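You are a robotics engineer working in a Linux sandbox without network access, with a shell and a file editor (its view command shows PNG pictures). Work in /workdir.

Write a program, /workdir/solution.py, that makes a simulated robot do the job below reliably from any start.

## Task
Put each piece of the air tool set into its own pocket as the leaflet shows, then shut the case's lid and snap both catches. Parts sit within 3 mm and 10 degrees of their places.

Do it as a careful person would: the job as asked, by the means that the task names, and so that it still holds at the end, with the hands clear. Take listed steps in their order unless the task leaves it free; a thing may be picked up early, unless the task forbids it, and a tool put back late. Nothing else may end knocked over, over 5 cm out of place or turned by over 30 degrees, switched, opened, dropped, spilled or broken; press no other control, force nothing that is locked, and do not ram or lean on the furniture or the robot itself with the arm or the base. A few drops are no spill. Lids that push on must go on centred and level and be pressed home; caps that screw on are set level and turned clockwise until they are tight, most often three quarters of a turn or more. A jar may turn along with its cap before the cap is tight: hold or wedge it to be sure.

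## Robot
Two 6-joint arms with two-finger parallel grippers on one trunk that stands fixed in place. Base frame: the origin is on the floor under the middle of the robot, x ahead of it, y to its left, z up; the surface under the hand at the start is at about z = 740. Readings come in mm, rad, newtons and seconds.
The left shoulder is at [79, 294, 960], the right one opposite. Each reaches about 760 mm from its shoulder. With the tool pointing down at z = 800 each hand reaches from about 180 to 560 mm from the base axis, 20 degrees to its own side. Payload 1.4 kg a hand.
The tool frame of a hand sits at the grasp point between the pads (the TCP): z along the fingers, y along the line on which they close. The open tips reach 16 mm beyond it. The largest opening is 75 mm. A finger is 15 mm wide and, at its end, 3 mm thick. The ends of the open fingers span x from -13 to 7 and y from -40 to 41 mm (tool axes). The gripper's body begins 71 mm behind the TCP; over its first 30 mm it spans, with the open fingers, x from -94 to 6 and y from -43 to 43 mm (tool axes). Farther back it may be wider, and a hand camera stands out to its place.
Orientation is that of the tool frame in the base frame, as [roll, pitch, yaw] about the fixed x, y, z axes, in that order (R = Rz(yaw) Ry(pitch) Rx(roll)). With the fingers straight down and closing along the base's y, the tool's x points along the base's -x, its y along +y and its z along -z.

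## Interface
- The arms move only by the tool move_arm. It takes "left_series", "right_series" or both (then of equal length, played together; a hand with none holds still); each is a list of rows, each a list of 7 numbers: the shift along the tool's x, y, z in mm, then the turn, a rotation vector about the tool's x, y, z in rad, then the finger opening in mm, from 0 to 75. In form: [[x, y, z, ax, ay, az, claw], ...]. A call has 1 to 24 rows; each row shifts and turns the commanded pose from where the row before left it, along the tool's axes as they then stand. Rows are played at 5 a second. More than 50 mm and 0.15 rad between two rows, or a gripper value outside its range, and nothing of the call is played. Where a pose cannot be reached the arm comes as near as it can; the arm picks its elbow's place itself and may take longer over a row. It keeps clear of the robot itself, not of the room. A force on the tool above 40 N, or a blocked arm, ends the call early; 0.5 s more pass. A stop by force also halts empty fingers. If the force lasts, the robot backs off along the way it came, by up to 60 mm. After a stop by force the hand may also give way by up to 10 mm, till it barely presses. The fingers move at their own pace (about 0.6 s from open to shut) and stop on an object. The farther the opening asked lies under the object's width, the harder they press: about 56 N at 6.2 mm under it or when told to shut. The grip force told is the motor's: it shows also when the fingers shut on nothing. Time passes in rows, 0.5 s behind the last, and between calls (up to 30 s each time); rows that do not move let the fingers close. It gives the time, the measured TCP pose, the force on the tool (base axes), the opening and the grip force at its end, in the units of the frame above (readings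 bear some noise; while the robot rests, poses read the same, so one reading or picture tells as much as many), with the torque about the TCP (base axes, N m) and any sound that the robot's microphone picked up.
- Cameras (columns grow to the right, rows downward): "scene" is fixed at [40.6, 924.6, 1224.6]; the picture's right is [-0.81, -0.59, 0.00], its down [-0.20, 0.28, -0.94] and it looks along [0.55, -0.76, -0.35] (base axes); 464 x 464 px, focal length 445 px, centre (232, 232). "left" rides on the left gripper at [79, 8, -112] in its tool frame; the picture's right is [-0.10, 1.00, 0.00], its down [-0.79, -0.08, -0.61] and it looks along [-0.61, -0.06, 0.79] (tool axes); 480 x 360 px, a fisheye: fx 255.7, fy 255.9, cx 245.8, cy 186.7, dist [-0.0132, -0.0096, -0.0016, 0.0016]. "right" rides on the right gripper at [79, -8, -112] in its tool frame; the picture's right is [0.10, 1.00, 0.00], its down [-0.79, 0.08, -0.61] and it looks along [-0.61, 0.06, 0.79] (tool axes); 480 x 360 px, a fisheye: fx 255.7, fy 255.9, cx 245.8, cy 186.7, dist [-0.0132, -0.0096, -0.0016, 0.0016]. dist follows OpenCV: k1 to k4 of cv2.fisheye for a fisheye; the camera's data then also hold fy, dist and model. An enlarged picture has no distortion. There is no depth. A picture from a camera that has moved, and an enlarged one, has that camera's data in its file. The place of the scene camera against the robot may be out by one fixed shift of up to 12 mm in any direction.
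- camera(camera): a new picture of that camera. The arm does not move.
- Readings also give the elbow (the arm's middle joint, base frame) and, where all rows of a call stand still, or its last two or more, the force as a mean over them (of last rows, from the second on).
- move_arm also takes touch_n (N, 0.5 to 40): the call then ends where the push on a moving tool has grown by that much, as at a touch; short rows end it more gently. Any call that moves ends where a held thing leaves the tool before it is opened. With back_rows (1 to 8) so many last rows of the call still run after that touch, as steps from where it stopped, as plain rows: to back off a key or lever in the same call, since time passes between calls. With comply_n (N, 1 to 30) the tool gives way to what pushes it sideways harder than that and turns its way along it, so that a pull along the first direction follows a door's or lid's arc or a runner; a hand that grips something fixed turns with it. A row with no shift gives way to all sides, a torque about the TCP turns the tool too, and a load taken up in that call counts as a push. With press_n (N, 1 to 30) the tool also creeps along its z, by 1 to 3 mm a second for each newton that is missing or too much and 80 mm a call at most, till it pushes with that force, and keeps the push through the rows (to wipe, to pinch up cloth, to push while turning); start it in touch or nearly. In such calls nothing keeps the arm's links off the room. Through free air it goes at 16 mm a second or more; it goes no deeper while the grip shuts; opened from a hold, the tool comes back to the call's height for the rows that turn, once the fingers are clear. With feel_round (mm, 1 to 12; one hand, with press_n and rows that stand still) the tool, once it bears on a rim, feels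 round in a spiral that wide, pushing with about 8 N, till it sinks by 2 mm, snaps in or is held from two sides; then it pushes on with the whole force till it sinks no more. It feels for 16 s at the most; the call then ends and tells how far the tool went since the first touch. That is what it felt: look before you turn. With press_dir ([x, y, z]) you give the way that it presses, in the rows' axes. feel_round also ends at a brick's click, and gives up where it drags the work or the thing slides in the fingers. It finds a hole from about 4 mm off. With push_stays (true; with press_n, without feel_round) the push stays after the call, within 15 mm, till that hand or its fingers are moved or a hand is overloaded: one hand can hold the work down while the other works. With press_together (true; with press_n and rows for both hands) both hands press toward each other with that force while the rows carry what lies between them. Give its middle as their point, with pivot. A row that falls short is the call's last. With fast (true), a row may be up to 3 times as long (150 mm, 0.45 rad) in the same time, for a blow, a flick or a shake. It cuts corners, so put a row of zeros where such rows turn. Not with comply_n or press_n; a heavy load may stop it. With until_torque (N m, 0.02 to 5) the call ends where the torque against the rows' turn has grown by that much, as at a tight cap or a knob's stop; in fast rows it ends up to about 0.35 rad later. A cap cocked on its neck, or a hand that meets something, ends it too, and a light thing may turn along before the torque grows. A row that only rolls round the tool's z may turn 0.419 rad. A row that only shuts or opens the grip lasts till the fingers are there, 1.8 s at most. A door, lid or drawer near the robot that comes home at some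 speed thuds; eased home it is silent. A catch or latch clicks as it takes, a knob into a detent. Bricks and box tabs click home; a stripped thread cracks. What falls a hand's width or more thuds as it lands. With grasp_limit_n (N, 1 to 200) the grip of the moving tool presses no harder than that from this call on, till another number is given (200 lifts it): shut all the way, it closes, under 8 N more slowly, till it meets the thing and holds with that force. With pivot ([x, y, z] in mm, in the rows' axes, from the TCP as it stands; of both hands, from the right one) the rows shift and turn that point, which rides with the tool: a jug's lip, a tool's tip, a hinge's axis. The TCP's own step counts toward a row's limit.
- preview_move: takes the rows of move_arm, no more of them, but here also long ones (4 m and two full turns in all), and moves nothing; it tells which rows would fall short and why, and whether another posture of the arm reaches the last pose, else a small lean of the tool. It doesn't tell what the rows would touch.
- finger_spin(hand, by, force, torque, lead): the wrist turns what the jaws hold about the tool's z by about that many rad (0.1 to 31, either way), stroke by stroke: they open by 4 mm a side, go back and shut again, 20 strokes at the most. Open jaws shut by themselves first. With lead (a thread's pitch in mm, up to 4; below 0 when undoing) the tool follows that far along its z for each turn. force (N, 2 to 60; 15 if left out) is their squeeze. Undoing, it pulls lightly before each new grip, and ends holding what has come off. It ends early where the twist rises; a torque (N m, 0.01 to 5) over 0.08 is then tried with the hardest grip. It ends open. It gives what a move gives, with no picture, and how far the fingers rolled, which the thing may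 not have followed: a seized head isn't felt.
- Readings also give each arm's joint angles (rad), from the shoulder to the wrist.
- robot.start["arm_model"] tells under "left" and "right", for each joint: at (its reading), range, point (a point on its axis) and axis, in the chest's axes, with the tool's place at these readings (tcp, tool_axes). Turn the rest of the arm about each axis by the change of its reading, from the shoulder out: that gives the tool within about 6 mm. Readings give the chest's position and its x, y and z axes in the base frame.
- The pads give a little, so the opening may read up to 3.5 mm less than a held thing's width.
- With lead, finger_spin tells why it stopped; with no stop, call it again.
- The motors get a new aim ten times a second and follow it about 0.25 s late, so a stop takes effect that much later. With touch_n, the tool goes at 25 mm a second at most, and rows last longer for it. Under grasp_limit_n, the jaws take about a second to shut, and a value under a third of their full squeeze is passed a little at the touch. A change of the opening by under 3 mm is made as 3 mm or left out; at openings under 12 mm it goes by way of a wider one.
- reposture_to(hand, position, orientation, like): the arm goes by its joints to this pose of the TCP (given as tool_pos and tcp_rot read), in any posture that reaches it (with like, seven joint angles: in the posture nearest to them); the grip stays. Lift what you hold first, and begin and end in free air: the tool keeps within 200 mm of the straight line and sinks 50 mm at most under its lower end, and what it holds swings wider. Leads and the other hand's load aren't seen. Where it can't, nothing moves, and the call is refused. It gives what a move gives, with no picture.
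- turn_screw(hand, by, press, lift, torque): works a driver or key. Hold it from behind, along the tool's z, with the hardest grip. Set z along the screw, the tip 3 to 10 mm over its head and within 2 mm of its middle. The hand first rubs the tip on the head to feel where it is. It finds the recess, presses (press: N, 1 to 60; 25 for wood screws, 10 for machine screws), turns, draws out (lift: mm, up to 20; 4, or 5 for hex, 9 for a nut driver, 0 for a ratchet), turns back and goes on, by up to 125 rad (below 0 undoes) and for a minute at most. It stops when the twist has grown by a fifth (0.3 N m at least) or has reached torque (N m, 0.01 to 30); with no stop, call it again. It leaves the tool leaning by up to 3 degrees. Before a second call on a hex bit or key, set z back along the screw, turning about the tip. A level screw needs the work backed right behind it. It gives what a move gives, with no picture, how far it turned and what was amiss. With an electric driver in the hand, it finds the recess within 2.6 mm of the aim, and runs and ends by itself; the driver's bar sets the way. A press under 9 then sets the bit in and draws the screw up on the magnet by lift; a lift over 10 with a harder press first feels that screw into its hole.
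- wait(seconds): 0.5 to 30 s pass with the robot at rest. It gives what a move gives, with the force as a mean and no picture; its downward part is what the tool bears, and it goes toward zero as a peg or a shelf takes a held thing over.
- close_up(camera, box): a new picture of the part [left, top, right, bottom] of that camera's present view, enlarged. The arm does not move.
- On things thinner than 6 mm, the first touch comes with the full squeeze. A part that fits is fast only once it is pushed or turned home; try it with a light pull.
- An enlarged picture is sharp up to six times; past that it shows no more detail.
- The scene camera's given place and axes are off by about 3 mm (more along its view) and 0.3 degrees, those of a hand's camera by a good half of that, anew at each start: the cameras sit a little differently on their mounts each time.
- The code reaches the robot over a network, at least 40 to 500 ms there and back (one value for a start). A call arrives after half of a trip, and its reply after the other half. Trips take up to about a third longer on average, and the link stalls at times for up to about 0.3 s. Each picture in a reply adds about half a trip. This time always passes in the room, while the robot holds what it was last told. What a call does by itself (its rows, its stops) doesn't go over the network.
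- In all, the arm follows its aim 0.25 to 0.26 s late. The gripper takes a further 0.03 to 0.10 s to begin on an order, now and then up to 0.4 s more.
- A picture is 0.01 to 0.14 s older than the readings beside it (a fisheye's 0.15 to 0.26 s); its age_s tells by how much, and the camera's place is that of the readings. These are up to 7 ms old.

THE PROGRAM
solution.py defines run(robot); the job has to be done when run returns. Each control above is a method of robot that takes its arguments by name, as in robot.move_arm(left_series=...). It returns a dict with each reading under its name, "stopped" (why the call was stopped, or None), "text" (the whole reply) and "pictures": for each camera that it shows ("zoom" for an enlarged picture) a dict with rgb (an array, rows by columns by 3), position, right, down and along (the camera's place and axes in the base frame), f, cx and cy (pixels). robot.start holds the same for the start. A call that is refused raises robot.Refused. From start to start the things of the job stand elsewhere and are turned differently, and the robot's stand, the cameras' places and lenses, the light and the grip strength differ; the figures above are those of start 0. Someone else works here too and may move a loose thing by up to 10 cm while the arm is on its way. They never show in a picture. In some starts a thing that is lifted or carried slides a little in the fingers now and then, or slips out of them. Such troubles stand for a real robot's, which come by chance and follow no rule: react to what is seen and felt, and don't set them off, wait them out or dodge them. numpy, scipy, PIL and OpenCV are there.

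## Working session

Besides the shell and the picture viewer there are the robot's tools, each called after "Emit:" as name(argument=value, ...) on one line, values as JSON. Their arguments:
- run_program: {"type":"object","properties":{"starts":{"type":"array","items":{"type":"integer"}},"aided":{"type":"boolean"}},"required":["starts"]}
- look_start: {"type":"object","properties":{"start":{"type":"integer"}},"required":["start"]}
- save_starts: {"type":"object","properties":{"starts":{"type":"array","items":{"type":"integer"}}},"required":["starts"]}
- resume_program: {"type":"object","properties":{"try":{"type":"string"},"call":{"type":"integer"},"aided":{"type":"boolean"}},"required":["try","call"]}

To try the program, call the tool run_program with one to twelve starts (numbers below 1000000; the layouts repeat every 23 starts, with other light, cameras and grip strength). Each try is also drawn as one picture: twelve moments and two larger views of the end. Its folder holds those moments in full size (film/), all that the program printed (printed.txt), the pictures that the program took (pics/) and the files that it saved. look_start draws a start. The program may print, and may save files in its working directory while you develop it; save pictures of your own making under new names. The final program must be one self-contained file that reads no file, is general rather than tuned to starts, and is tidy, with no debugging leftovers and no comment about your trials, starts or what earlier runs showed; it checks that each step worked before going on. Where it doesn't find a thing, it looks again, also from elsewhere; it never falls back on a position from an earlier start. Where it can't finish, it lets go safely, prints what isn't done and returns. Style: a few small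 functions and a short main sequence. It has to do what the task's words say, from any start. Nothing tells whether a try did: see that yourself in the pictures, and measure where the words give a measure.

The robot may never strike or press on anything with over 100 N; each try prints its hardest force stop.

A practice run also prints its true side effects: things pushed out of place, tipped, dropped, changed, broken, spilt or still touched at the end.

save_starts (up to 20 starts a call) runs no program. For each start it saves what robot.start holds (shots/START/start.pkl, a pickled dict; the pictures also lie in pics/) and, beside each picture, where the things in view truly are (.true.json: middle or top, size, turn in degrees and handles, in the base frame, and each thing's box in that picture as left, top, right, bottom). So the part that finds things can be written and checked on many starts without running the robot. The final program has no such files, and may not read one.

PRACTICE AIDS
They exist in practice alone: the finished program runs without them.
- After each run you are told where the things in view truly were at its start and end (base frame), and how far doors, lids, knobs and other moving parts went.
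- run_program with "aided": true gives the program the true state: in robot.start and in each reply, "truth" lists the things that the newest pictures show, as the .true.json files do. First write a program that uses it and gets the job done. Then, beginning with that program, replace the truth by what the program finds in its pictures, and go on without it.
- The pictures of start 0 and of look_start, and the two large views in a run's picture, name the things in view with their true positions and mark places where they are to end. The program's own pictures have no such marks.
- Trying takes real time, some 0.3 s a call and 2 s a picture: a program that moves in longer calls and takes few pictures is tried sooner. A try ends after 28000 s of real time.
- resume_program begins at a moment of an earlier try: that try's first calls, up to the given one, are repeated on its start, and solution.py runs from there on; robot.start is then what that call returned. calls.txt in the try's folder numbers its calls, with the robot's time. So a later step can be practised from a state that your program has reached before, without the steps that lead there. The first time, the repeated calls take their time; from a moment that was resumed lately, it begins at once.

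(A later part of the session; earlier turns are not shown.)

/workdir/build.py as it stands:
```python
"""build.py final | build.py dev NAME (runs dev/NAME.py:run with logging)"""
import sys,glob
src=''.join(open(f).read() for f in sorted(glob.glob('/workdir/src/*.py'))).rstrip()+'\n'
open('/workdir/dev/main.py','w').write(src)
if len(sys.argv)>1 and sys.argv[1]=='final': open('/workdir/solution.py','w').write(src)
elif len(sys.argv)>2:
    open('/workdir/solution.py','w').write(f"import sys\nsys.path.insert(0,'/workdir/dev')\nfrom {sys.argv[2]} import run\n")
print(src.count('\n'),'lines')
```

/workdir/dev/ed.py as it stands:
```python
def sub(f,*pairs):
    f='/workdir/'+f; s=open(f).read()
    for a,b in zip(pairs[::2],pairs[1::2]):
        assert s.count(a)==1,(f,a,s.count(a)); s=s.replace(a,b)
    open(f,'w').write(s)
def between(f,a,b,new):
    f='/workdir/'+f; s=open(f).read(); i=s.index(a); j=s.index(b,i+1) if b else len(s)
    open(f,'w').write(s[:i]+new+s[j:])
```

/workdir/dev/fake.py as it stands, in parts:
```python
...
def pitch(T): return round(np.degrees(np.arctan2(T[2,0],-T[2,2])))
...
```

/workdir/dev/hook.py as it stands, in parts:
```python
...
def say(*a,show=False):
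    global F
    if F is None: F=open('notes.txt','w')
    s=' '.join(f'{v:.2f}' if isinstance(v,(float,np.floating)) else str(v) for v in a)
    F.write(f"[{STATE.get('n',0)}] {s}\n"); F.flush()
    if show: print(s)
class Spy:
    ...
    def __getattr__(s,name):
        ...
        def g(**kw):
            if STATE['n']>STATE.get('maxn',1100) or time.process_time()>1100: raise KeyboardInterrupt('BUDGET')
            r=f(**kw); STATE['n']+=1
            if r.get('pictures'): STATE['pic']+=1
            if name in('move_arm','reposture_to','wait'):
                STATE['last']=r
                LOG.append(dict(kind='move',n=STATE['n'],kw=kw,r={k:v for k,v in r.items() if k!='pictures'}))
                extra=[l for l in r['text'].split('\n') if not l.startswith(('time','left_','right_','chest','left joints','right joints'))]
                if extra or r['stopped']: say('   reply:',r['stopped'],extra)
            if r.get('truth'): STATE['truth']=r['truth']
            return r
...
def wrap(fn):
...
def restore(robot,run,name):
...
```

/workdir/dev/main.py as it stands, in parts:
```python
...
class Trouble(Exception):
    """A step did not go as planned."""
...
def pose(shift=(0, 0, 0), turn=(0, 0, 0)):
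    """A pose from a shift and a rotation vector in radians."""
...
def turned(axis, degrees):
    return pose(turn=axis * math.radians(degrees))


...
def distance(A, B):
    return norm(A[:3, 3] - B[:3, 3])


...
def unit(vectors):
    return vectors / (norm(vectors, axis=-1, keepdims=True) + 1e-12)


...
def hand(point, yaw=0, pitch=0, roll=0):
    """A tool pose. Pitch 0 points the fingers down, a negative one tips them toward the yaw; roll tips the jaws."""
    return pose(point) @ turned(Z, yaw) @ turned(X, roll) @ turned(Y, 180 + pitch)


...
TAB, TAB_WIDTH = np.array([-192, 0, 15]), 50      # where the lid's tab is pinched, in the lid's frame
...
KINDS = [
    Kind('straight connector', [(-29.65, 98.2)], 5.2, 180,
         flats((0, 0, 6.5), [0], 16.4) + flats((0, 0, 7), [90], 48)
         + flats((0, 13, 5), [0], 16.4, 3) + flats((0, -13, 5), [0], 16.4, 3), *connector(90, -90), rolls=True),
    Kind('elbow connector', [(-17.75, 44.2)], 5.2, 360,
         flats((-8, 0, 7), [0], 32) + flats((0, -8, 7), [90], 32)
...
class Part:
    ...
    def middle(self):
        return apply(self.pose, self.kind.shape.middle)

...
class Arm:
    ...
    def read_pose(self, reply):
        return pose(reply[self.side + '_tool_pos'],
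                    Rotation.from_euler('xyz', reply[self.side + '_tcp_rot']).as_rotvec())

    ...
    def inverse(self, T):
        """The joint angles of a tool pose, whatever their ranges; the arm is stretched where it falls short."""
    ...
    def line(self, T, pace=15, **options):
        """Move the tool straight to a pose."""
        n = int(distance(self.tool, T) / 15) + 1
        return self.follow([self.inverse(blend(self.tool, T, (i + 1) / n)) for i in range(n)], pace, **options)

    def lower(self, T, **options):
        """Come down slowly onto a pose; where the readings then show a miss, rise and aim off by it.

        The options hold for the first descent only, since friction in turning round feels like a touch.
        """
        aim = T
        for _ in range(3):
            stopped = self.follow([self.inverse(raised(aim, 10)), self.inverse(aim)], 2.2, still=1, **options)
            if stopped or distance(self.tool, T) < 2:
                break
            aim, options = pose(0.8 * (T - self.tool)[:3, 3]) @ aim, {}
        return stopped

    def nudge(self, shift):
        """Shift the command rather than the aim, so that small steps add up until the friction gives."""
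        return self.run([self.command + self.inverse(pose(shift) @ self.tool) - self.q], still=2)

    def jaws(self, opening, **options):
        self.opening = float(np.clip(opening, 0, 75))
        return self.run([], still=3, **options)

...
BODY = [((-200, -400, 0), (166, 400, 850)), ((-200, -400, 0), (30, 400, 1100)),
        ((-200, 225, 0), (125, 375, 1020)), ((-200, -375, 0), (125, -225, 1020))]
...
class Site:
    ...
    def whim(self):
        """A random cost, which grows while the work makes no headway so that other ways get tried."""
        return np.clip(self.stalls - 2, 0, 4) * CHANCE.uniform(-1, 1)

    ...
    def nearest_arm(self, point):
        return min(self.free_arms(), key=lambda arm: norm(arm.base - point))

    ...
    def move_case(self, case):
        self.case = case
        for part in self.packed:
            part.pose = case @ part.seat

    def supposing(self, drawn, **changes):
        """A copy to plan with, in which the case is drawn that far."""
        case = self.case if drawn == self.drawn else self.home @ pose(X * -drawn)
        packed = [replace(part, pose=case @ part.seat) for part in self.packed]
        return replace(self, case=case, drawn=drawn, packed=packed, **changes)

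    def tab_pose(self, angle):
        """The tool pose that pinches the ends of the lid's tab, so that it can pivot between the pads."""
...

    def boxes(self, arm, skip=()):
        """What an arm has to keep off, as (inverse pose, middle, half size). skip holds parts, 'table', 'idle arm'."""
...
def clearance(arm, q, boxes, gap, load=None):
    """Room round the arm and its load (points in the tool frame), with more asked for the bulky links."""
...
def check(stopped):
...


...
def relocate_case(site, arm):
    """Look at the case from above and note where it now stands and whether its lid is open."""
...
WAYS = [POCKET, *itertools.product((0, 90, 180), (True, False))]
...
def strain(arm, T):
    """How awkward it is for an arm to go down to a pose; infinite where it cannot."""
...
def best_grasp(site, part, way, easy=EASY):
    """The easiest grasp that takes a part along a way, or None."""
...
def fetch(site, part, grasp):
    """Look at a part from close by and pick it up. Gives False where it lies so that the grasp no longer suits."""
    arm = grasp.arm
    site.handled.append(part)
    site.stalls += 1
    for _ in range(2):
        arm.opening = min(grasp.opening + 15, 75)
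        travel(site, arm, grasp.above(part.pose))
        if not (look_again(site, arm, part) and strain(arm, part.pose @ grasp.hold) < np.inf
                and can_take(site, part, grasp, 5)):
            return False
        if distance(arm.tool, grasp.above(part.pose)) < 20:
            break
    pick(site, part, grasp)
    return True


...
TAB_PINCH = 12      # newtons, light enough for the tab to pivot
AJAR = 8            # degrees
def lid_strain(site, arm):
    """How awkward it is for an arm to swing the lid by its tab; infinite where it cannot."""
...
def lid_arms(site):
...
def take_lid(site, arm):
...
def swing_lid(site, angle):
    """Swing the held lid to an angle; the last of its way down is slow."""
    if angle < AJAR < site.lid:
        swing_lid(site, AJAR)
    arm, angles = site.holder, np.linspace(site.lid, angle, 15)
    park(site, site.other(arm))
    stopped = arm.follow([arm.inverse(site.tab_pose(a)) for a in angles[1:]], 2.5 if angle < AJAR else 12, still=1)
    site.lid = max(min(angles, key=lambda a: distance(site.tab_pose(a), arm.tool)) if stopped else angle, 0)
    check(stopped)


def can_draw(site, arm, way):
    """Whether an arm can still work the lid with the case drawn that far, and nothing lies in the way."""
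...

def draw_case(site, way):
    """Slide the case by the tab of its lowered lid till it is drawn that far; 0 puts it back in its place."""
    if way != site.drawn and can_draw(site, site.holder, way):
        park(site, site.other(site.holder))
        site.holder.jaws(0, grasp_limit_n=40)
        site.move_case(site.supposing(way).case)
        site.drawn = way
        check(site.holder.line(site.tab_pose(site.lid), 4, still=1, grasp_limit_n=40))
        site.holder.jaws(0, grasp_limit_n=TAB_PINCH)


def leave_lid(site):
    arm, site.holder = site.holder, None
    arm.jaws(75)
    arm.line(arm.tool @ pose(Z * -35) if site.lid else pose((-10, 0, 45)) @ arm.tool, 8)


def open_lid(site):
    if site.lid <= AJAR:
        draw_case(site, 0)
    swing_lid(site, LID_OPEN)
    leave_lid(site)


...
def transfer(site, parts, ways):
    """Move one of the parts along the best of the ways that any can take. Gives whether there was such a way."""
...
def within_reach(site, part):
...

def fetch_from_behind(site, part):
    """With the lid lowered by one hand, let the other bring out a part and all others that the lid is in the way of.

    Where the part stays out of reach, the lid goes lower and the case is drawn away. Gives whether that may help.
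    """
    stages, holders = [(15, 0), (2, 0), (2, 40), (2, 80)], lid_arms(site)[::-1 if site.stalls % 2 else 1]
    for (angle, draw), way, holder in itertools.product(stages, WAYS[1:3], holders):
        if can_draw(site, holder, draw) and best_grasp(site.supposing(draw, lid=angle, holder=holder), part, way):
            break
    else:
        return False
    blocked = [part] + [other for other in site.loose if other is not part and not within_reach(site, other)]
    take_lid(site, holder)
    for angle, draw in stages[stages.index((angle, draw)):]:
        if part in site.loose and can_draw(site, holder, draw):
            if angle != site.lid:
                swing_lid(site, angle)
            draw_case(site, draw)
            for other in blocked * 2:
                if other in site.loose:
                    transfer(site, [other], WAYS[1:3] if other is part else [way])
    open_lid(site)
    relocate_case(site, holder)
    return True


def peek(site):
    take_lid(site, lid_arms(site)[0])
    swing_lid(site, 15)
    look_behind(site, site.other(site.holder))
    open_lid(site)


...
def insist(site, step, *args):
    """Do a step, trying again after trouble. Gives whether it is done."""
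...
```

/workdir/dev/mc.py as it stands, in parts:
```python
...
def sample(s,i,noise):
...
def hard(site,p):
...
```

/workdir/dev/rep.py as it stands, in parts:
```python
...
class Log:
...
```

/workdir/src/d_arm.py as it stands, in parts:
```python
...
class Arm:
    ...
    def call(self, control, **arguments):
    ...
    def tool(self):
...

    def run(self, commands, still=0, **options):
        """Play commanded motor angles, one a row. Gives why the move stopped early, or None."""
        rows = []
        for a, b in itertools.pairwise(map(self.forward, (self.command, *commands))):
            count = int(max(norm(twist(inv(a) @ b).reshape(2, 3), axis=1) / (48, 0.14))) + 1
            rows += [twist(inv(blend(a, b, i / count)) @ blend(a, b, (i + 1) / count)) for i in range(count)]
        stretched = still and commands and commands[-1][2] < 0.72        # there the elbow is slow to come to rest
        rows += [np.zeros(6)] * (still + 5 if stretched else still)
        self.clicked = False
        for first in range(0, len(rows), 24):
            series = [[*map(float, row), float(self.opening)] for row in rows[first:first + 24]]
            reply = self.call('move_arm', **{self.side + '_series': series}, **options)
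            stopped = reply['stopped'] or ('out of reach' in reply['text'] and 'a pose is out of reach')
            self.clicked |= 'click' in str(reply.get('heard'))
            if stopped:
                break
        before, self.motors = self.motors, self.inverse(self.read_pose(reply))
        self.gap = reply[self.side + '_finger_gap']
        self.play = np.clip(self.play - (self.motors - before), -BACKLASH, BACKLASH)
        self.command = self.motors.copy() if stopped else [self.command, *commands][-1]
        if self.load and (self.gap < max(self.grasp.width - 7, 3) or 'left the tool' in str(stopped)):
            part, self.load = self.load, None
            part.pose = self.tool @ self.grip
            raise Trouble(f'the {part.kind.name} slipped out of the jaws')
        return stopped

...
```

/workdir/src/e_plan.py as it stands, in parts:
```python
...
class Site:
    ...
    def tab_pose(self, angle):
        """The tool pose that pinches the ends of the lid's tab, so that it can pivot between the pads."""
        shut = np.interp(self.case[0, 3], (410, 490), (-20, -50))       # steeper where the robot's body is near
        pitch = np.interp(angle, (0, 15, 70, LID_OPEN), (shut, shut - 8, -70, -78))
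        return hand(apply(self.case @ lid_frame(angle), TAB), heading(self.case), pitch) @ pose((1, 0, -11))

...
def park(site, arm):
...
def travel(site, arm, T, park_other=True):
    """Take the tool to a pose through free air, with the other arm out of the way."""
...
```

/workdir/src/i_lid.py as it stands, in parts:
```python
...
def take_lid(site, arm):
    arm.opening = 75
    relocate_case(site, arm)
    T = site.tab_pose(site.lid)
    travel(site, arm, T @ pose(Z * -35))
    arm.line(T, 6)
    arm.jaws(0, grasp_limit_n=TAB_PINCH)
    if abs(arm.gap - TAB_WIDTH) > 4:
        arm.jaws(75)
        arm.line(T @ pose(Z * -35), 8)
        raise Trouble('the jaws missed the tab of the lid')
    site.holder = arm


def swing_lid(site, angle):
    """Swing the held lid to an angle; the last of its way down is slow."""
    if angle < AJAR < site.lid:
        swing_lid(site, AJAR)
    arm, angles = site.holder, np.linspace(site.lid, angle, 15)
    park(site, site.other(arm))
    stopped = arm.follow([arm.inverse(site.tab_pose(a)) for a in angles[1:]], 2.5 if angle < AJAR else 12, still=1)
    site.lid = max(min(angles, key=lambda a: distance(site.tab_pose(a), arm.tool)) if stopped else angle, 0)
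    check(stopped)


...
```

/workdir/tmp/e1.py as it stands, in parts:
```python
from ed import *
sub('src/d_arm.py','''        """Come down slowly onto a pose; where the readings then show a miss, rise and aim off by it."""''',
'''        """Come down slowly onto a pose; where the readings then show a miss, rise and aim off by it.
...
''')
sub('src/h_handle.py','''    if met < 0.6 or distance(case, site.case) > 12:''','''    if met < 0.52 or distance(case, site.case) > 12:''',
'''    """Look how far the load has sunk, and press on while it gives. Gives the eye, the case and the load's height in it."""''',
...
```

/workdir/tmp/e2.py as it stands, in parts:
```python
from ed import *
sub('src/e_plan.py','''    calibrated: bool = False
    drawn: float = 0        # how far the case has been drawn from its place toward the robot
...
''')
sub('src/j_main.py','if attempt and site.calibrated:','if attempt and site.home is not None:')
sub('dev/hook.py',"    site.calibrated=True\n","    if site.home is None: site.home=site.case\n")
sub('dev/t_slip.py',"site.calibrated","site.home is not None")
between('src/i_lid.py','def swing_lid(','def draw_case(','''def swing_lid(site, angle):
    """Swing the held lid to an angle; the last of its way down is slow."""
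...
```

View /workdir/tmp/a.png

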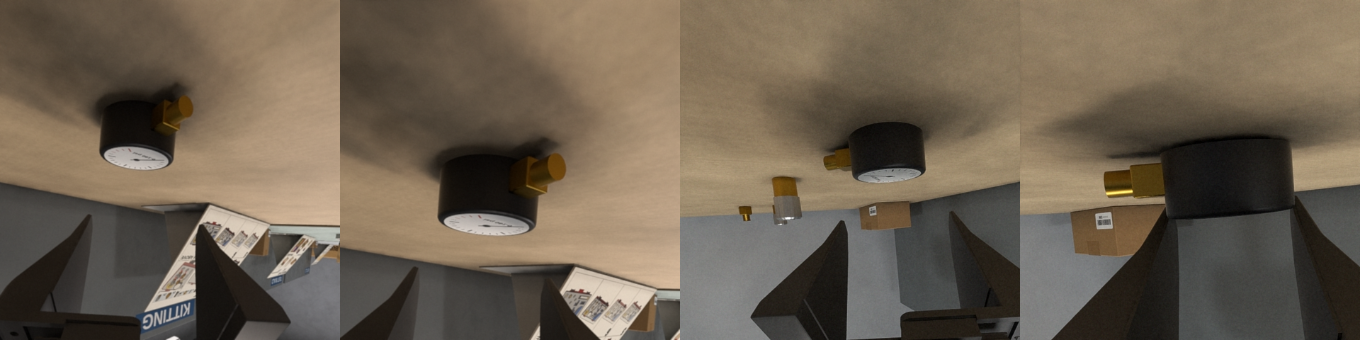

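```bash
cd /workdir; export OMP_NUM_THREADS=1 OPENBLAS_NUM_THREADS=1; cat > tmp/s1.py <<'E'
from mc import *
for s in map(int,sys.argv[1:]):
    site=sample(s,0,0.01); site.home=site.case
    for p in site.loose:
        if not hard(site,p): continue
        a=site.nearest_arm(p.middle); p.pose=pose(5*unit((p.middle-a.base)*(1,1,0)))@p.pose
        f=lambda st,g: f'{g.arm.side[0]}{pitch(p.pose@g.hold)}/{strain(g.arm,p.pose@g.hold):.0f}/{g.arm.inverse(p.pose@g.hold)[2]:.2f}' if g else '-'
        st=replace(site,loose=[p]+[o for o in site.loose if KINDS.index(o.kind)>=KINDS.index(p.kind) and o is not p])
        main.chooser=lambda *a: (lambda g,l:(0,None))
        g=best_grasp(st,p,WAYS[2]); out=[f(st,g)]
        if g and strain(g.arm,p.pose@g.hold)<4: continue
        for ang,d in ((15,0),(2,0),(2,40),(2,80)):
            out.append(','.join(f(st,best_grasp(st.supposing(d,lid=ang,holder=h),p,WAYS[2])) if can_draw(st,h,d) else 'x' for h in st.arms))
        print(s,p.kind.name[:9],p.middle[:2].round(),*out,sep=' | ',flush=True)
E
(./py tmp/s1.py 0 1 2 3 4 5 6 7 8 9 10 11 & ./py tmp/s1.py 12 13 14 15 16 17 18 19 20 21 22; wait) | sort -n
```

```text
1 | dial gaug | [671.  -8.] | - | -,- | r-53/4/0.55,- | r-54/2/0.64,- | r-53/1/0.76,-
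2 | steel nip | [719.  29.] | - | -,- | -,l-60/2/0.61 | r-63/8/0.52,- | x,x
3 | steel nip | [622. -82.] | - | r-44/1/0.81,- | r-28/3/0.68,l-63/9/0.56 | r-28/3/0.68,l-57/2/0.72 | x,x
5 | dial gaug | [ 635. -109.] | - | r-37/0/1.00,- | r-37/0/1.00,- | r-37/0/1.00,- | x,x
9 | hex reduc | [740. -96.] | - | r-59/2/0.64,- | r-59/2/0.64,- | r-56/2/0.66,- | r-56/2/0.66,-
11 | tape roll | [640.  27.] | - | r-50/0/0.93,- | r-50/0/0.93,- | r-50/0/0.93,- | x,x
12 | dial gaug | [ 750. -121.] | - | r-54/1/0.69,- | r-54/1/0.69,- | r-54/1/0.69,- | x,x
12 | elbow con | [634. 127.] | - | -,l-37/1/0.89 | -,l-37/1/0.89 | -,l-37/1/0.89 | x,x
12 | straight  | [689.  41.] | - | -,l-50/1/0.79 | -,l-50/1/0.79 | -,l-50/1/0.83 | x,x
14 | dial gaug | [647. -82.] | - | r-44/1/1.00,- | r-44/1/1.00,- | x,x | x,x
14 | steel nip | [ 795. -264.] | r-63/8/0.52 | r-63/8/0.52,- | r-63/8/0.52,- | x,x | x,x
16 | elbow con | [558. -96.] | - | r-28/1/0.99,l-54/2/0.65 | r-28/1/0.99,l-54/2/0.65 | x,x | x,x
17 | tape roll | [ 609. -115.] | - | r-28/0/1.00,- | r-28/0/1.00,- | x,x | x,x
18 | hex reduc | [ 700. -202.] | - | r-50/1/0.82,- | r-50/1/0.82,- | x,x | x,x
19 | dial gaug | [ 735. -106.] | - | -,- | r-56/3/0.57,- | x,x | x,x
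20 | quick cou | [657. -16.] | - | r-54/2/0.74,l-57/2/0.65 | r-53/2/0.68,l-53/1/0.75 | r-57/1/1.05,l-50/1/0.78 | x,x
21 | hex reduc | [ 677. -198.] | - | r-44/0/1.04,- | r-44/0/1.04,- | r-37/0/0.90,- | x,x
21 | straight  | [698.  80.] | - | -,l-50/1/0.83 | -,l-50/1/0.83 | -,l-50/1/0.83 | x,x
22 | tape roll | [672. -23.] | - | -,- | r-44/3/0.62,- | x,x | x,x
```

```bash
cd /workdir; export OMP_NUM_THREADS=1 OPENBLAS_NUM_THREADS=1; cat > tmp/e3.py <<'E'
from ed import *
between('src/i_lid.py','def draw_case(','def leave_lid(','''def draw_case(site, way):
    """Slide the case by the tab of its lid till it is drawn that far; 0 puts it back in its place."""
    arm = site.holder
    if way != site.drawn and can_draw(site, arm, way):
        swing_lid(site, AJAR)       # the soft arm dips as it pushes, and must not bear down on the case
        arm.jaws(0, grasp_limit_n=40)
        site.move_case(site.supposing(way).case)
        site.drawn, aim = way, site.tab_pose(AJAR)
        for _ in range(3):
            check(arm.line(aim, 4, still=4, grasp_limit_n=40))
            lag = (site.tab_pose(AJAR) - arm.tool)[:3, 3] * (1, 1, 0)
            if norm(lag) < 7:
                break
            aim = pose(0.7 * lag) @ aim
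        arm.line(site.tab_pose(AJAR), 4, grasp_limit_n=TAB_PINCH)


''')
sub('src/i_lid.py','''    if site.lid <= AJAR:
        draw_case(site, 0)
''','''    draw_case(site, 0)
''','''        swing_lid(site, AJAR)
        draw_case(site, 0)
''','''        draw_case(site, 0)
''')
between('src/j_main.py','def fetch_from_behind(','def peek(','''def way_out(site, part, holders):
    """How to get at a part behind the case with some reach to spare: (holder, lid angle, draw, way), or None."""
    best, least = None, np.inf
    for (angle, draw), way, holder in itertools.product(((15, 0), (2, 0), (2, 40), (2, 80)), WAYS[1:3], holders):
        trial = site.supposing(draw, lid=angle, holder=holder)
        grasp = least > 3 and can_draw(site, holder, draw) and best_grasp(trial, part, way)
        if grasp and (cost := strain(grasp.arm, part.pose @ grasp.hold) + site.whim()) < least - 0.5:
            best, least = (holder, angle, draw, way), cost
    return best


def fetch_from_behind(site, part):
    """With the lid lowered by one hand, let the other bring out a part and all others that the lid is in the way of.

    Gives whether that may help.
    """
    plan = way_out(site, part, lid_arms(site)[::-1 if site.stalls % 2 else 1])
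    if not plan:
        return False
    blocked = [other for other in site.loose if other is not part and not within_reach(site, other)]
    take_lid(site, plan[0])
    for _ in range(3):
        holder, angle, draw, way = plan
        draw_case(site, draw)
        swing_lid(site, angle)
        transfer(site, [part], [way])
        plan = part in site.loose and way_out(site, part, [holder])
        if not plan:
            break
    for other in blocked * 2:
        if other in site.loose:
            transfer(site, [other], [way])
    open_lid(site)
    relocate_case(site, holder)
    return True


''')
sub('src/h_handle.py','''    arm = grasp.arm
    site.handled.append(part)
    site.stalls += 1
''','''    arm = grasp.arm
    site.handled.append(part)
    site.stalls += 1
    bearable = strain(arm, part.pose @ grasp.hold) + 1 + site.stalls
''','strain(arm, part.pose @ grasp.hold) < np.inf','strain(arm, part.pose @ grasp.hold) < bearable')
sub('src/d_arm.py','''        aim = T
        for _ in range(3):''','''        aim, tolerance = T, 2 if self.inverse(T)[2] > 0.6 else 5      # a stretched arm corrects erratically
        for _ in range(3):''','distance(self.tool, T) < 2:','distance(self.tool, T) < tolerance:')
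E
./py tmp/e3.py; cat > dev/t_draw.py <<'E'
"""draw and push back with both arms, then fetch the gauge"""
from hook import *
from main import *
import main
def go(robot):
    site=restore(robot,'036_start24','372')
    insist(site,pack,KINDS[7])
    for arm in site.arms[::-1]:
        take_lid(site,arm); draw_case(site,80); swing_lid(site,2); open_lid(site); relocate_case(site,arm)
run=wrap(go)
E
python3 build.py dev t_draw
```

```text
1957 lines
```

Emit:
resume_program(try="036_start24", call=372, aided=true)

```text
start 24: the program ran to its end; ended at 785 s after 24 calls; force stops 0; side effects: kit lid is still touched; picture: runs/040_start24/film.png
truly, at the start (base frame, mm): blow gun middle [652.0, 335.0, 751.0], turned 128.0 degrees; dial gauge middle [663.0, -10.0, 752.0], turned -78.0 degrees; thread tape roll middle [521.0, -217.0, 749.0], turned -163.0 degrees; tire chuck middle [369.0, 268.0, 749.0], turned -107.0 degrees; quick coupler middle [625.0, -122.0, 762.0], turned 101.0 degrees; hex reducer middle [561.0, -404.0, 755.0], turned -12.0 degrees; quick coupler middle [622.0, -395.0, 762.0], turned -26.0 degrees; hex reducer middle [346.0, -238.0, 755.0], turned 37.0 degrees; steel nipple middle [605.0, -195.0, 760.0], turned -5.0 degrees; steel nipple middle [354.0, 47.0, 760.0], turned 75.0 degrees; steel nipple middle [373.0, -100.0, 760.0], turned -105.0 degrees; tee connector middle [652.0, 494.0, 748.0], turned -143.0 degrees; elbow connector middle [446.0, 402.0, 748.0], turned -1.0 degrees; straight connector middle [492.0, 334.0, 748.0], turned -88.0 degrees; left case catch middle [396.0, 135.0, 757.0], turned to 60.0 degrees (shut 0.0, open 60.0); air tool case middle [502.0, 50.0, 752.0], turned -90.0 degrees
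truly, at the end (base frame, mm): blow gun middle [459.0, 112.0, 766.0], turned -89.0 degrees; dial gauge middle [663.0, -10.0, 752.0], turned -78.0 degrees; thread tape roll middle [479.0, -51.0, 767.0], turned -135.0 degrees; tire chuck middle [367.0, 122.0, 768.0], turned -89.0 degrees; quick coupler middle [625.0, -122.0, 762.0], turned 101.0 degrees; hex reducer middle [561.0, -404.0, 755.0], turned -12.0 degrees; quick coupler middle [622.0, -395.0, 762.0], turned -26.0 degrees; hex reducer middle [346.0, -238.0, 755.0], turned 37.0 degrees; steel nipple middle [368.0, 15.0, 774.0], turned 30.0 degrees; steel nipple middle [406.0, 16.0, 774.0], turned 31.0 degrees; steel nipple middle [386.0, 47.0, 774.0], turned -29.0 degrees; tee connector middle [448.0, 90.0, 767.0], turned -89.0 degrees; elbow connector middle [404.0, 87.0, 767.0], turned -89.0 degrees; straight connector middle [398.0, 147.0, 767.0], turned -89.0 degrees; clear case lid middle [432.0, 49.0, 806.0], turned to 8.9 degrees (shut 0.0, open 108.0); left case catch middle [318.0, 132.0, 757.0], turned to 60.0 degrees (shut 0.0, open 60.0)
truly, parts that move: left case catch turns from 0 (shut) to 60 (open) degrees: 60 at the start, 60 to 60 on the way, 60 at the end; clear case lid turns from 0 (shut) to 108 (open) degrees: 108 at the start, 7.5 to 108 on the way, 8.9 at the end; right case catch turns from 0 (shut) to 60 (open) degrees: 60 at the start, 60 to 60 on the way, 60 at the end
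>> Setback: an arm was stopped: a pose is out of reach.
>> Setback: an arm was stopped: a pose is out of reach.
>> Setback: an arm was stopped: a pose is out of reach.
>> Setback: an arm was stopped: a pose is out of reach.
>> Setback: an arm was stopped: a pose is out of reach.
>> Setback: an arm was stopped: a pose is out of reach.
>> Setback: an arm was stopped: a pose is out of reach.
main.Trouble: an arm was stopped: a pose is out of reach
real 76.42 cpu 19.43 calls 396 pics 3
```

```bash
cd /workdir; export OMP_NUM_THREADS=1 OPENBLAS_NUM_THREADS=1; W=420 ./n 040_start24 372 388 | cut -c1-420; ./py tmp/mv2.py 040_start24 379 388; grep -n "^38[0-8]" runs/040_start24/calls.txt | cut -c1-200 | head -3
```

```text
[375] RELOCATE pic 1 left met 0.98 [509.3 77.2] 2.94
[378] SWING left 108.00 8 gap 49.80
[384] reply: None ["left hand out of reach, approached as far as the arm can: row 14 (row 14: the arm would meet the robot's body; short by 4.0 mm and 0.0 rad)"]
[384] >> Setback: an arm was stopped: a pose is out of reach.
[384] SWING left 8 8 gap 49.70
[387] reply: None ["left hand out of reach, approached as far as the arm can: row 3 (row 3: the arm would meet the robot's body; short by 4.0 mm and 0.017 rad)"]
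[387] >> Setback: an arm was stopped: a pose is out of reach.
[387] DRAWN 0 of 0 [510. 76.7] true None
[387] SWING left 8 108.00 gap 49.70
[388] reply: None ["left hand out of reach, approached as far as the arm can: row 1 (row 1: the arm would meet the robot's body; short by 6.0 mm and 0.017 rad)"]
[388] >> Setback: an arm was stopped: a pose is out of reach.
[388] DRAWN 0 of 0 [510. 76.7] true None
[388] SWING left 8.00 108.00 gap 49.70
379 l 24 d [ 150.    3. -193.] pos [417.  45. 872.] F [-2.  1.  4.] gap 49.9 10 None  
380 l 7 d [54.  4. 12.] pos [397.  45. 817.] F [-3.  2.  2.] gap 49.9 10 None  
381 l 3 d [0. 0. 0.] pos [397.  45. 817.] F [-3.  2.  2.] gap 49.7 35 None  
382 l 24 d [ 30.  -6. -46.] pos [366.  37. 831.] F [ 7. -2. -4.] gap 49.7 36 None  
383 l 14 d [ 18.   0. -14.] pos [347.  35. 831.] F [ 7. -1. -3.] gap 49.7 36 None  
384 l 20 d [ 22.  12. -13.] pos [327.  38. 829.] F [ 8. -6. -2.] gap 49.7 36 None  
385 l 7 d [15.  8.  7.] pos [323.  39. 823.] F [2. 2. 0.] gap 49.7 36 None  
386 l 3 d [0. 0. 0.] pos [323.  39. 823.] F [ 2.  2. -0.] gap 49.7 36 None  
387 l 24 d [-43.   2.  41.] pos [323.  38. 823.] F [ 5. -3. -0.] gap 49.7 36 None  
388 l 24 d [-197.   -4.   80.] pos [323.  38. 823.] F [ 5. -1.  1.] gap 49.7 36 None  
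380:380 749.7 s move_arm
381:381 750.9 s move_arm
382:382 756.5 s move_arm
```

```bash
cd /workdir; export OMP_NUM_THREADS=1 OPENBLAS_NUM_THREADS=1; sed -n 383,389p runs/040_start24/calls.txt; grep -h "out of reach" runs/0[0-3]*/notes.txt | grep reply | sed 's/.*out of reach, //' | cut -c1-170 | sed 's/[0-9.]\+/N/g' | sort | uniq -c | sort -rn | head; grep -l "out of reach" runs/0[23]*/notes.txt; cat > tmp/p2.py <<'E'
from rep import *
import main
from main import *
site,_=pickle.load(open('runs/040_start24/ck_372.pkl','rb')); site.drawn=0
for x in (490,470,450,430,410,390):
    out=[]
    for arm in site.arms:
        st=replace(site,case=pose((x,site.case[1,3],764)),lid=8); b=[c[:len(BODY)] for c in st.boxes(arm)]
        out.append([round(clearance(arm,arm.inverse(pose((-o,0,0))@st.tab_pose(a)),b,50)) for a,o in ((0,0),(8,0),(15,0),(40,0),(8,15),(8,25))])
    print(x,out)
E
./py tmp/p2.py
```

```text
383 759.9 s move_arm
384 763.4 s move_arm
385 765.4 s move_arm
386 766.7 s move_arm
387 767.9 s move_arm
388 768.8 s move_arm
389 769.7 s move_arm
      8 approached as far as the arm can: row N (row N: the arm would meet the other arm; short by N mm and N rad)', 'the left forearm leant on something, up to N N']
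      5 approached as far as the arm can: row N (row N: the arm would meet the other arm; short by N mm and N rad)']
      2 approached as far as the arm can: row N (row N: the arm would meet the robot's body; short by N mm and N rad)"]
runs/020_start0/notes.txt
runs/024_start2/notes.txt
runs/033_start11/notes.txt
490 [[44, 46, 52, 99, 31, 21], [47, 51, 57, 99, 36, 26]]
470 [[26, 28, 33, 84, 13, 3], [30, 33, 39, 87, 18, 8]]
450 [[11, 11, 17, 70, -4, -10], [16, 17, 22, 70, 2, -8]]
430 [[-1, 11, 24, 64, 7, 4], [5, 5, 14, 58, -4, -4]]
410 [[11, 23, 37, 65, 21, 21], [2, 15, 28, 55, 8, 8]]
390 [[4, 21, 35, 61, 21, 21], [-5, 8, 21, 48, 8, 9]]
```

```bash
cd /workdir; export OMP_NUM_THREADS=1 OPENBLAS_NUM_THREADS=1; cat > tmp/e4.py <<'E'
from ed import *
sub('src/e_plan.py','''        shut = np.interp(self.case[0, 3], (410, 490), (-20, -50))       # steeper where the robot's body is near
''','''        shut = -20 if self.drawn else np.interp(self.case[0, 3], (410, 490), (-20, -50))    # steep near the robot
''')
sub('src/d_arm.py','''            stopped = reply['stopped'] or ('out of reach' in reply['text'] and 'a pose is out of reach')
''','''            stopped = reply['stopped'] or ('out of reach' in reply['text'] and self.give_up_aim(reply))
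''','''    def run(self, commands, still=0, **options):''','''    def give_up_aim(self, reply):
        """After a row fell short, let the command be the measured pose, as it is after other stops. Gives why."""
        with contextlib.suppress(Trouble):
            self.call('reposture_to', hand=self.side, position=reply[self.side + '_tool_pos'],
                      orientation=reply[self.side + '_tcp_rot'], like=reply[self.side + '_joint angles'])
        return 'a pose is out of reach'

    def run(self, commands, still=0, **options):''')
sub('dev/t_draw.py','''open_lid(site); relocate_case(site,arm)
''','''open_lid(site); relocate_case(site,arm)
    park(site,arm); arm=site.arms[1]; travel(site,arm,hand((330,-60,900),0,-40))
    for i in range(2):
        say('SHORT',arm.line(hand((230,-60,810),0,-40),5),arm.tool[:3,3],show=True); arm.line(hand((330,-60,900),0,-40),10,still=2); say('back',arm.tool[:3,3],show=True)
''')
sub('dev/hook.py',"if name in('move_arm','reposture_to','wait'):","if name=='reposture_to': say('REPOSTURE',kw['position'],r[kw['hand']+'_tool_pos'],r['stopped'])\n            if name=='move_arm':")
E
./py tmp/e4.py; python3 build.py dev t_draw; ./py - <<'E'
import pickle
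print([k for k in pickle.load(open('/workdir/shots/0/start.pkl','rb'))])
E
```

```text
1964 lines
['stopped', 'text', 'time', 'left_tool_pos', 'left_tcp_rot', 'left_force', 'left_torque', 'left_finger_gap', 'left_grip_force', 'left_joint angles', 'left_elbow', 'right_tool_pos', 'right_tcp_rot', 'right_force', 'right_torque', 'right_finger_gap', 'right_grip_force', 'right_joint angles', 'right_elbow', 'chest position', 'chest axes', 'pictures', 'arm_model']
```

Emit:
resume_program(try="036_start24", call=372, aided=true)

```text
start 24: the program ran to its end; ended at 968 s after 85 calls; force stops 0; side effects: none; picture: runs/041_start24/film.png
truly, at the start (base frame, mm): blow gun middle [652.0, 335.0, 751.0], turned 128.0 degrees; dial gauge middle [663.0, -10.0, 752.0], turned -78.0 degrees; thread tape roll middle [521.0, -217.0, 749.0], turned -163.0 degrees; tire chuck middle [369.0, 268.0, 749.0], turned -107.0 degrees; quick coupler middle [625.0, -122.0, 762.0], turned 101.0 degrees; hex reducer middle [561.0, -404.0, 755.0], turned -12.0 degrees; quick coupler middle [622.0, -395.0, 762.0], turned -26.0 degrees; hex reducer middle [346.0, -238.0, 755.0], turned 37.0 degrees; steel nipple middle [605.0, -195.0, 760.0], turned -5.0 degrees; steel nipple middle [354.0, 47.0, 760.0], turned 75.0 degrees; steel nipple middle [373.0, -100.0, 760.0], turned -105.0 degrees; tee connector middle [652.0, 494.0, 748.0], turned -143.0 degrees; elbow connector middle [446.0, 402.0, 748.0], turned -1.0 degrees; straight connector middle [492.0, 334.0, 748.0], turned -88.0 degrees; left case catch middle [396.0, 135.0, 757.0], turned to 60.0 degrees (shut 0.0, open 60.0); air tool case middle [502.0, 50.0, 752.0], turned -90.0 degrees
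truly, at the end (base frame, mm): blow gun middle [525.0, 106.0, 766.0], turned -92.0 degrees; dial gauge middle [527.0, 4.0, 766.0], turned -93.0 degrees; thread tape roll middle [535.0, -60.0, 767.0], turned -139.0 degrees; tire chuck middle [433.0, 120.0, 768.0], turned -92.0 degrees; quick coupler middle [625.0, -122.0, 762.0], turned 101.0 degrees; hex reducer middle [561.0, -404.0, 755.0], turned -12.0 degrees; quick coupler middle [622.0, -395.0, 762.0], turned -26.0 degrees; hex reducer middle [346.0, -238.0, 755.0], turned 37.0 degrees; steel nipple middle [429.0, 13.0, 774.0], turned 26.0 degrees; steel nipple middle [467.0, 12.0, 774.0], turned 28.0 degrees; steel nipple middle [449.0, 44.0, 774.0], turned -32.0 degrees; tee connector middle [512.0, 83.0, 767.0], turned -92.0 degrees; elbow connector middle [468.0, 82.0, 767.0], turned -92.0 degrees; straight connector middle [466.0, 144.0, 768.0], turned -92.0 degrees; clear case lid middle [639.0, 39.0, 843.0], turned to 108.0 degrees (shut 0.0, open 108.0); air tool case middle [491.0, 44.0, 752.0], turned -92.0 degrees
truly, parts that move: left case catch turns from 0 (shut) to 60 (open) degrees: 60 at the start, 60 to 60 on the way, 60 at the end; clear case lid turns from 0 (shut) to 108 (open) degrees: 108 at the start, -0 to 108 on the way, 108 at the end; right case catch turns from 0 (shut) to 60 (open) degrees: 60 at the start, 60 to 60 on the way, 60 at the end
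main.Trouble: the jaws missed the tab of the lid
real 217.70 cpu 34.82 calls 457 pics 17
```

```bash
cd /workdir; export OMP_NUM_THREADS=1 OPENBLAS_NUM_THREADS=1; W=130 X="case met" ./n 041_start24 372 460 | grep -v "load pic"; ./py tmp/mv2.py 041_start24 452 460; ./py - <<'E'
import cv2,glob
fs=sorted(glob.glob('/workdir/runs/041_start24/film/*')); print(fs[-3:])
E
```

```text
[375] RELOCATE pic 1 left met 0.98 [509.5 76.9] 2.94
[378] SWING left 108.00 8 gap 49.80
[385] DRAWN 80 of 80 [430.1 72.5] true None
[385] SWING left 8 2 gap 49.90
[389] again pic 2 dial gauge (array([ 8.2, -6. , 0. ]), 0)
[389] DRAWN 80 of 80 [430.1 72.5] true [426.0, 50.0, 752.0]
[389] SWING left 2 2 gap 49.90
[395] again pic 3 dial gauge (array([-2.6, -1.8, 0. ]), 0)
[395] PICK dial gauge right [673.3 20.4 752.1] z0 -0.07 yaw 45 pitch -56 tilt 1 w 50 t 813.00
[404] SET DOWN [ 557.2 -200.3] -30.00 tilt 0
[409] SWING left 2 8 gap 49.90
[419] DRAWN 0 of 0 [510. 76.7] true [487.0, 45.0, 752.0]
[419] SWING left 8 108.00 gap 49.80
[425] RELOCATE pic 7 left met 0.97 [499.2 70.2] 0.99
[428] again pic 8 dial gauge (array([ 1.5, -1.6, 0. ]), -2)
[428] PICK dial gauge right [ 549.5 -196.6 752. ] z0 -0.03 yaw 8 pitch -28 tilt 0 w 50 t 909.30
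[436] INSERT yaw 40 pitch -28 q [0.59, 1.14, 0.89, 0.62, 1.52, -0.1] z -8.38
[450] SEATED pic 16 dial gauge met 0.85 [-1.2 -1.7 -1. ] mid [ 35.2 -37.8 2.5] TRUE [ 36. -40. 2.] yaw -3 tilt 0 case [491.0,
[452] RELOCATE pic 17 right met 0.97 [500.1 70.5] 1.16
[457] Traceback (most recent call last):
[457] real 217.70 cpu 34.82 calls 457 pics 17
452 look 17 relocate_case
453 r 15 d [-145.  -41.  164.] pos [626.  45. 948.] F [-1. -1.  1.] gap 74.8 0 [491.0, 44.0, 752.0]  
454 r 8 d [-7. -5. 39.] pos [662.  39. 944.] F [-6. -5. -1.] gap 74.8 0 [491.0, 44.0, 752.0]  
455 r 3 d [0. 0. 0.] pos [662.  39. 944.] F [-4. -3.  0.] gap 0.0 0 [491.0, 44.0, 752.0]  
456 r 3 d [0. 0. 0.] pos [662.  39. 944.] F [-5. -2.  1.] gap 74.6 0 [491.0, 44.0, 752.0]  
457 r 7 d [ -6.   3. -42.] pos [624.  44. 941.] F [ 8.  6. -2.] gap 74.6 0 [491.0, 44.0, 752.0]  
['/workdir/runs/041_start24/film/09_937s.png', '/workdir/runs/041_start24/film/10_937s.png', '/workdir/runs/041_start24/film/11_968s.png']
```

```bash
cd /workdir; export OMP_NUM_THREADS=1 OPENBLAS_NUM_THREADS=1; cat > tmp/e5.py <<'E'
from ed import *
between('src/i_lid.py','''    arm.line(T, 6)
''','def swing_lid(','''    for further in ((0, 0, 0), (4, 0, 8)):      # a stretched arm tends to end high and short
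        arm.line(T @ pose(further), 6)
        arm.jaws(0, grasp_limit_n=TAB_PINCH)
        if abs(arm.gap - TAB_WIDTH) < 4:
            site.holder = arm
            return
        arm.jaws(75)
    arm.line(T @ pose(Z * -35), 8)
    raise Trouble('the jaws missed the tab of the lid')


''')
sub('dev/t_draw.py',"    insist(site,pack,KINDS[7])\n","    site.case=site.home=pose((500.1,70.5,764))@turned(Z,1.16)\n    for a in site.arms: a.motors=a.inverse(a.read_pose(robot.start)); a.command=a.motors.copy(); a.gap=a.opening=75\n")
E
./py tmp/e5.py; python3 build.py dev t_draw; cat dev/t_draw.py | tail -12; head -5 runs/041_start24/calls.txt; tail -3 runs/041_start24/calls.txt
```

```text
1966 lines
from main import *
import main
def go(robot):
    site=restore(robot,'036_start24','372')
    site.case=site.home=pose((500.1,70.5,764))@turned(Z,1.16)
    for a in site.arms: a.motors=a.inverse(a.read_pose(robot.start)); a.command=a.motors.copy(); a.gap=a.opening=75
    for arm in site.arms[::-1]:
        take_lid(site,arm); draw_case(site,80); swing_lid(site,2); open_lid(site); relocate_case(site,arm)
    park(site,arm); arm=site.arms[1]; travel(site,arm,hand((330,-60,900),0,-40))
    for i in range(2):
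        say('SHORT',arm.line(hand((230,-60,810),0,-40),5),arm.tool[:3,3],show=True); arm.line(hand((330,-60,900),0,-40),10,still=2); say('back',arm.tool[:3,3],show=True)
run=wrap(go)
1 0.1 s camera
2 3.7 s move_arm
3 6.3 s move_arm
4 6.4 s close_up
5 10.2 s move_arm
455 964.3 s move_arm
456 965.9 s move_arm
457 967.9 s move_arm
```

Emit:
resume_program(try="041_start24", call=450, aided=true)

```text
start 24: the program ran to its end; ended at 978 s after 10 calls; force stops 0; side effects: none; picture: runs/042_start24/film.png
truly, at the start (base frame, mm): blow gun middle [652.0, 335.0, 751.0], turned 128.0 degrees; dial gauge middle [663.0, -10.0, 752.0], turned -78.0 degrees; thread tape roll middle [521.0, -217.0, 749.0], turned -163.0 degrees; tire chuck middle [369.0, 268.0, 749.0], turned -107.0 degrees; quick coupler middle [625.0, -122.0, 762.0], turned 101.0 degrees; hex reducer middle [561.0, -404.0, 755.0], turned -12.0 degrees; quick coupler middle [622.0, -395.0, 762.0], turned -26.0 degrees; hex reducer middle [346.0, -238.0, 755.0], turned 37.0 degrees; steel nipple middle [605.0, -195.0, 760.0], turned -5.0 degrees; steel nipple middle [354.0, 47.0, 760.0], turned 75.0 degrees; steel nipple middle [373.0, -100.0, 760.0], turned -105.0 degrees; tee connector middle [652.0, 494.0, 748.0], turned -143.0 degrees; elbow connector middle [446.0, 402.0, 748.0], turned -1.0 degrees; straight connector middle [492.0, 334.0, 748.0], turned -88.0 degrees; left case catch middle [396.0, 135.0, 757.0], turned to 60.0 degrees (shut 0.0, open 60.0); air tool case middle [502.0, 50.0, 752.0], turned -90.0 degrees
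truly, at the end (base frame, mm): blow gun middle [525.0, 106.0, 766.0], turned -92.0 degrees; dial gauge middle [527.0, 4.0, 766.0], turned -93.0 degrees; thread tape roll middle [535.0, -60.0, 767.0], turned -139.0 degrees; tire chuck middle [433.0, 120.0, 768.0], turned -92.0 degrees; quick coupler middle [625.0, -122.0, 762.0], turned 101.0 degrees; quick coupler middle [622.0, -395.0, 762.0], turned -26.0 degrees; hex reducer middle [346.0, -238.0, 755.0], turned 37.0 degrees; steel nipple middle [429.0, 13.0, 774.0], turned 26.0 degrees; steel nipple middle [467.0, 12.0, 774.0], turned 28.0 degrees; steel nipple middle [449.0, 44.0, 774.0], turned -32.0 degrees; tee connector middle [512.0, 83.0, 767.0], turned -92.0 degrees; elbow connector middle [468.0, 82.0, 767.0], turned -92.0 degrees; straight connector middle [466.0, 144.0, 768.0], turned -92.0 degrees; clear case lid middle [639.0, 39.0, 843.0], turned to 108.0 degrees (shut 0.0, open 108.0); air tool case middle [491.0, 44.0, 752.0], turned -92.0 degrees; left case catch middle [388.0, 133.0, 757.0], turned to 60.0 degrees (shut 0.0, open 60.0)
truly, parts that move: left case catch turns from 0 (shut) to 60 (open) degrees: 60 at the start, 60 to 60 on the way, 60 at the end; clear case lid turns from 0 (shut) to 108 (open) degrees: 108 at the start, -0 to 108 on the way, 108 at the end; right case catch turns from 0 (shut) to 60 (open) degrees: 60 at the start, 60 to 60 on the way, 60 at the end
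main.Trouble: the jaws missed the tab of the lid
real 7.76 cpu 2.19 calls 382 pics 1
```

```bash
cd /workdir; export OMP_NUM_THREADS=1 OPENBLAS_NUM_THREADS=1; ./py tmp/mv2.py 042_start24 372 384; ./py - <<'E'
import cv2,glob,numpy as np
fs=sorted(glob.glob('/workdir/runs/042_start24/film/*')); print(fs[-4:])
from rep import *
L=Log('042_start24'); import main; from main import *
site,_=pickle.load(open('runs/040_start24/ck_372.pkl','rb')); arm=site.arms[1]; site.case=pose((500.1,70.5,764))@turned(Z,1.16)
print(site.tab_pose(108)[:3,3],arm.inverse(site.tab_pose(108)).round(2).tolist(),lid_strain(site,arm))
for e in L.log:
    if e['kind']=='move':
        arm.motors=arm.inverse(arm.read_pose(e['r'])); arm.play=np.zeros(6); print(e['n'],arm.tool[:3,3],arm.motors.round(2).tolist())
ims=[cv2.imread(f) for f in fs[-2:]]; print(ims[0].shape); cv2.imwrite('/workdir/tmp/a.png',np.hstack(ims))
E
```

```text
373 r 14 d [  26.   67. -186.] pos [427.  -7. 985.] F [ 2.  1. -0.] gap 74.8 0 [491.0, 44.0, 752.0]  
374 look 1 relocate_case
375 r 15 d [-138.  -42.  164.] pos [626.  44. 956.] F [-0. -1.  1.] gap 74.8 0 [491.0, 44.0, 752.0]  
376 r 9 d [-5. -4. 40.] pos [662.  39. 949.] F [-6. -6. -0.] gap 74.8 0 [491.0, 44.0, 752.0]  
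377 r 3 d [0. 0. 0.] pos [664.  38. 948.] F [-4. -3.  0.] gap 0.0 0 [491.0, 44.0, 752.0]  
378 r 3 d [0. 0. 0.] pos [664.  38. 948.] F [-1. -1. -0.] gap 74.6 0 [491.0, 44.0, 752.0]  
379 r 5 d [4. 1. 8.] pos [670.  39. 942.] F [-10.  -6.  -0.] gap 74.6 0 [491.0, 44.0, 752.0]  
380 r 3 d [0. 0. 0.] pos [672.  39. 944.] F [-2. -1.  1.] gap 0.0 0 [491.0, 44.0, 752.0]  
381 r 3 d [0. 0. 0.] pos [672.  39. 944.] F [0. 0. 1.] gap 75.0 0 [491.0, 44.0, 752.0]  
382 r 8 d [-10.   2. -51.] pos [627.  43. 947.] F [ 4.  3. -2.] gap 75.0 0 [491.0, 44.0, 752.0]  
['/workdir/runs/042_start24/film/08_889s.png', '/workdir/runs/042_start24/film/09_937s.png', '/workdir/runs/042_start24/film/10_937s.png', '/workdir/runs/042_start24/film/11_978s.png']
[653.   73.6 943.3] [0.7, 1.09, 0.88, -0.14, 2.23, 0.17] 2.1757428250952966
373 [426.9  21.5 983.9] [0.68, 0.8, 0.68, 1.4, 1.59, -0.02]
375 [618.8  74.9 960.5] [0.71, 0.92, 1.13, -0.16, 2.29, 0.14]
376 [654.9  70.2 952.8] [0.66, 1.06, 0.89, -0.08, 2.26, 0.12]
377 [656.2  69.8 952.2] [0.66, 1.07, 0.88, -0.07, 2.25, 0.12]
378 [656.   69.6 952.1] [0.66, 1.07, 0.88, -0.07, 2.26, 0.12]
379 [662.3  70.9 945.7] [0.65, 1.11, 0.82, -0.05, 2.25, 0.12]
380 [664.   70.9 947.2] [0.65, 1.12, 0.81, -0.05, 2.25, 0.13]
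381 [664.   70.6 947.1] [0.65, 1.11, 0.81, -0.05, 2.25, 0.13]
382 [619.3  73.6 951.1] [0.7, 0.93, 1.14, -0.18, 2.29, 0.14]
(400, 640, 3)
```

View /workdir/tmp/a.png

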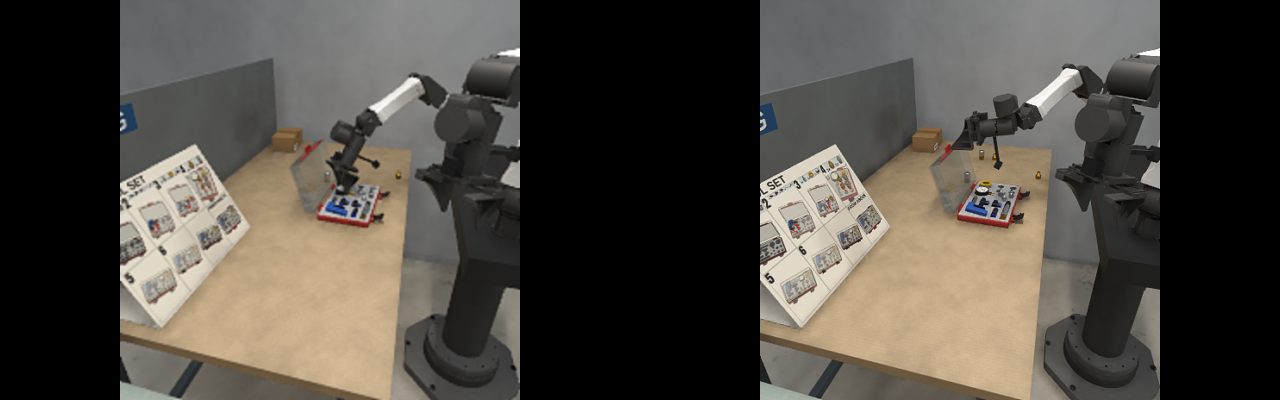

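```bash
cd /workdir; export OMP_NUM_THREADS=1 OPENBLAS_NUM_THREADS=1; ./py - <<'E'
from ed import *
sub('src/i_lid.py','''    for further in ((0, 0, 0), (4, 0, 8)):      # a stretched arm tends to end high and short
        arm.line(T @ pose(further), 6)
''','''    for aim in (T, T @ pose((5, 0, 6))):        # a stretched arm tends to end high and short
        arm.line(aim, 6, still=1)
        if distance(arm.tool, aim) > 4:
            arm.nudge((aim - arm.tool)[:3, 3])
''')
E
python3 build.py dev t_draw
```

```text
1968 lines
```

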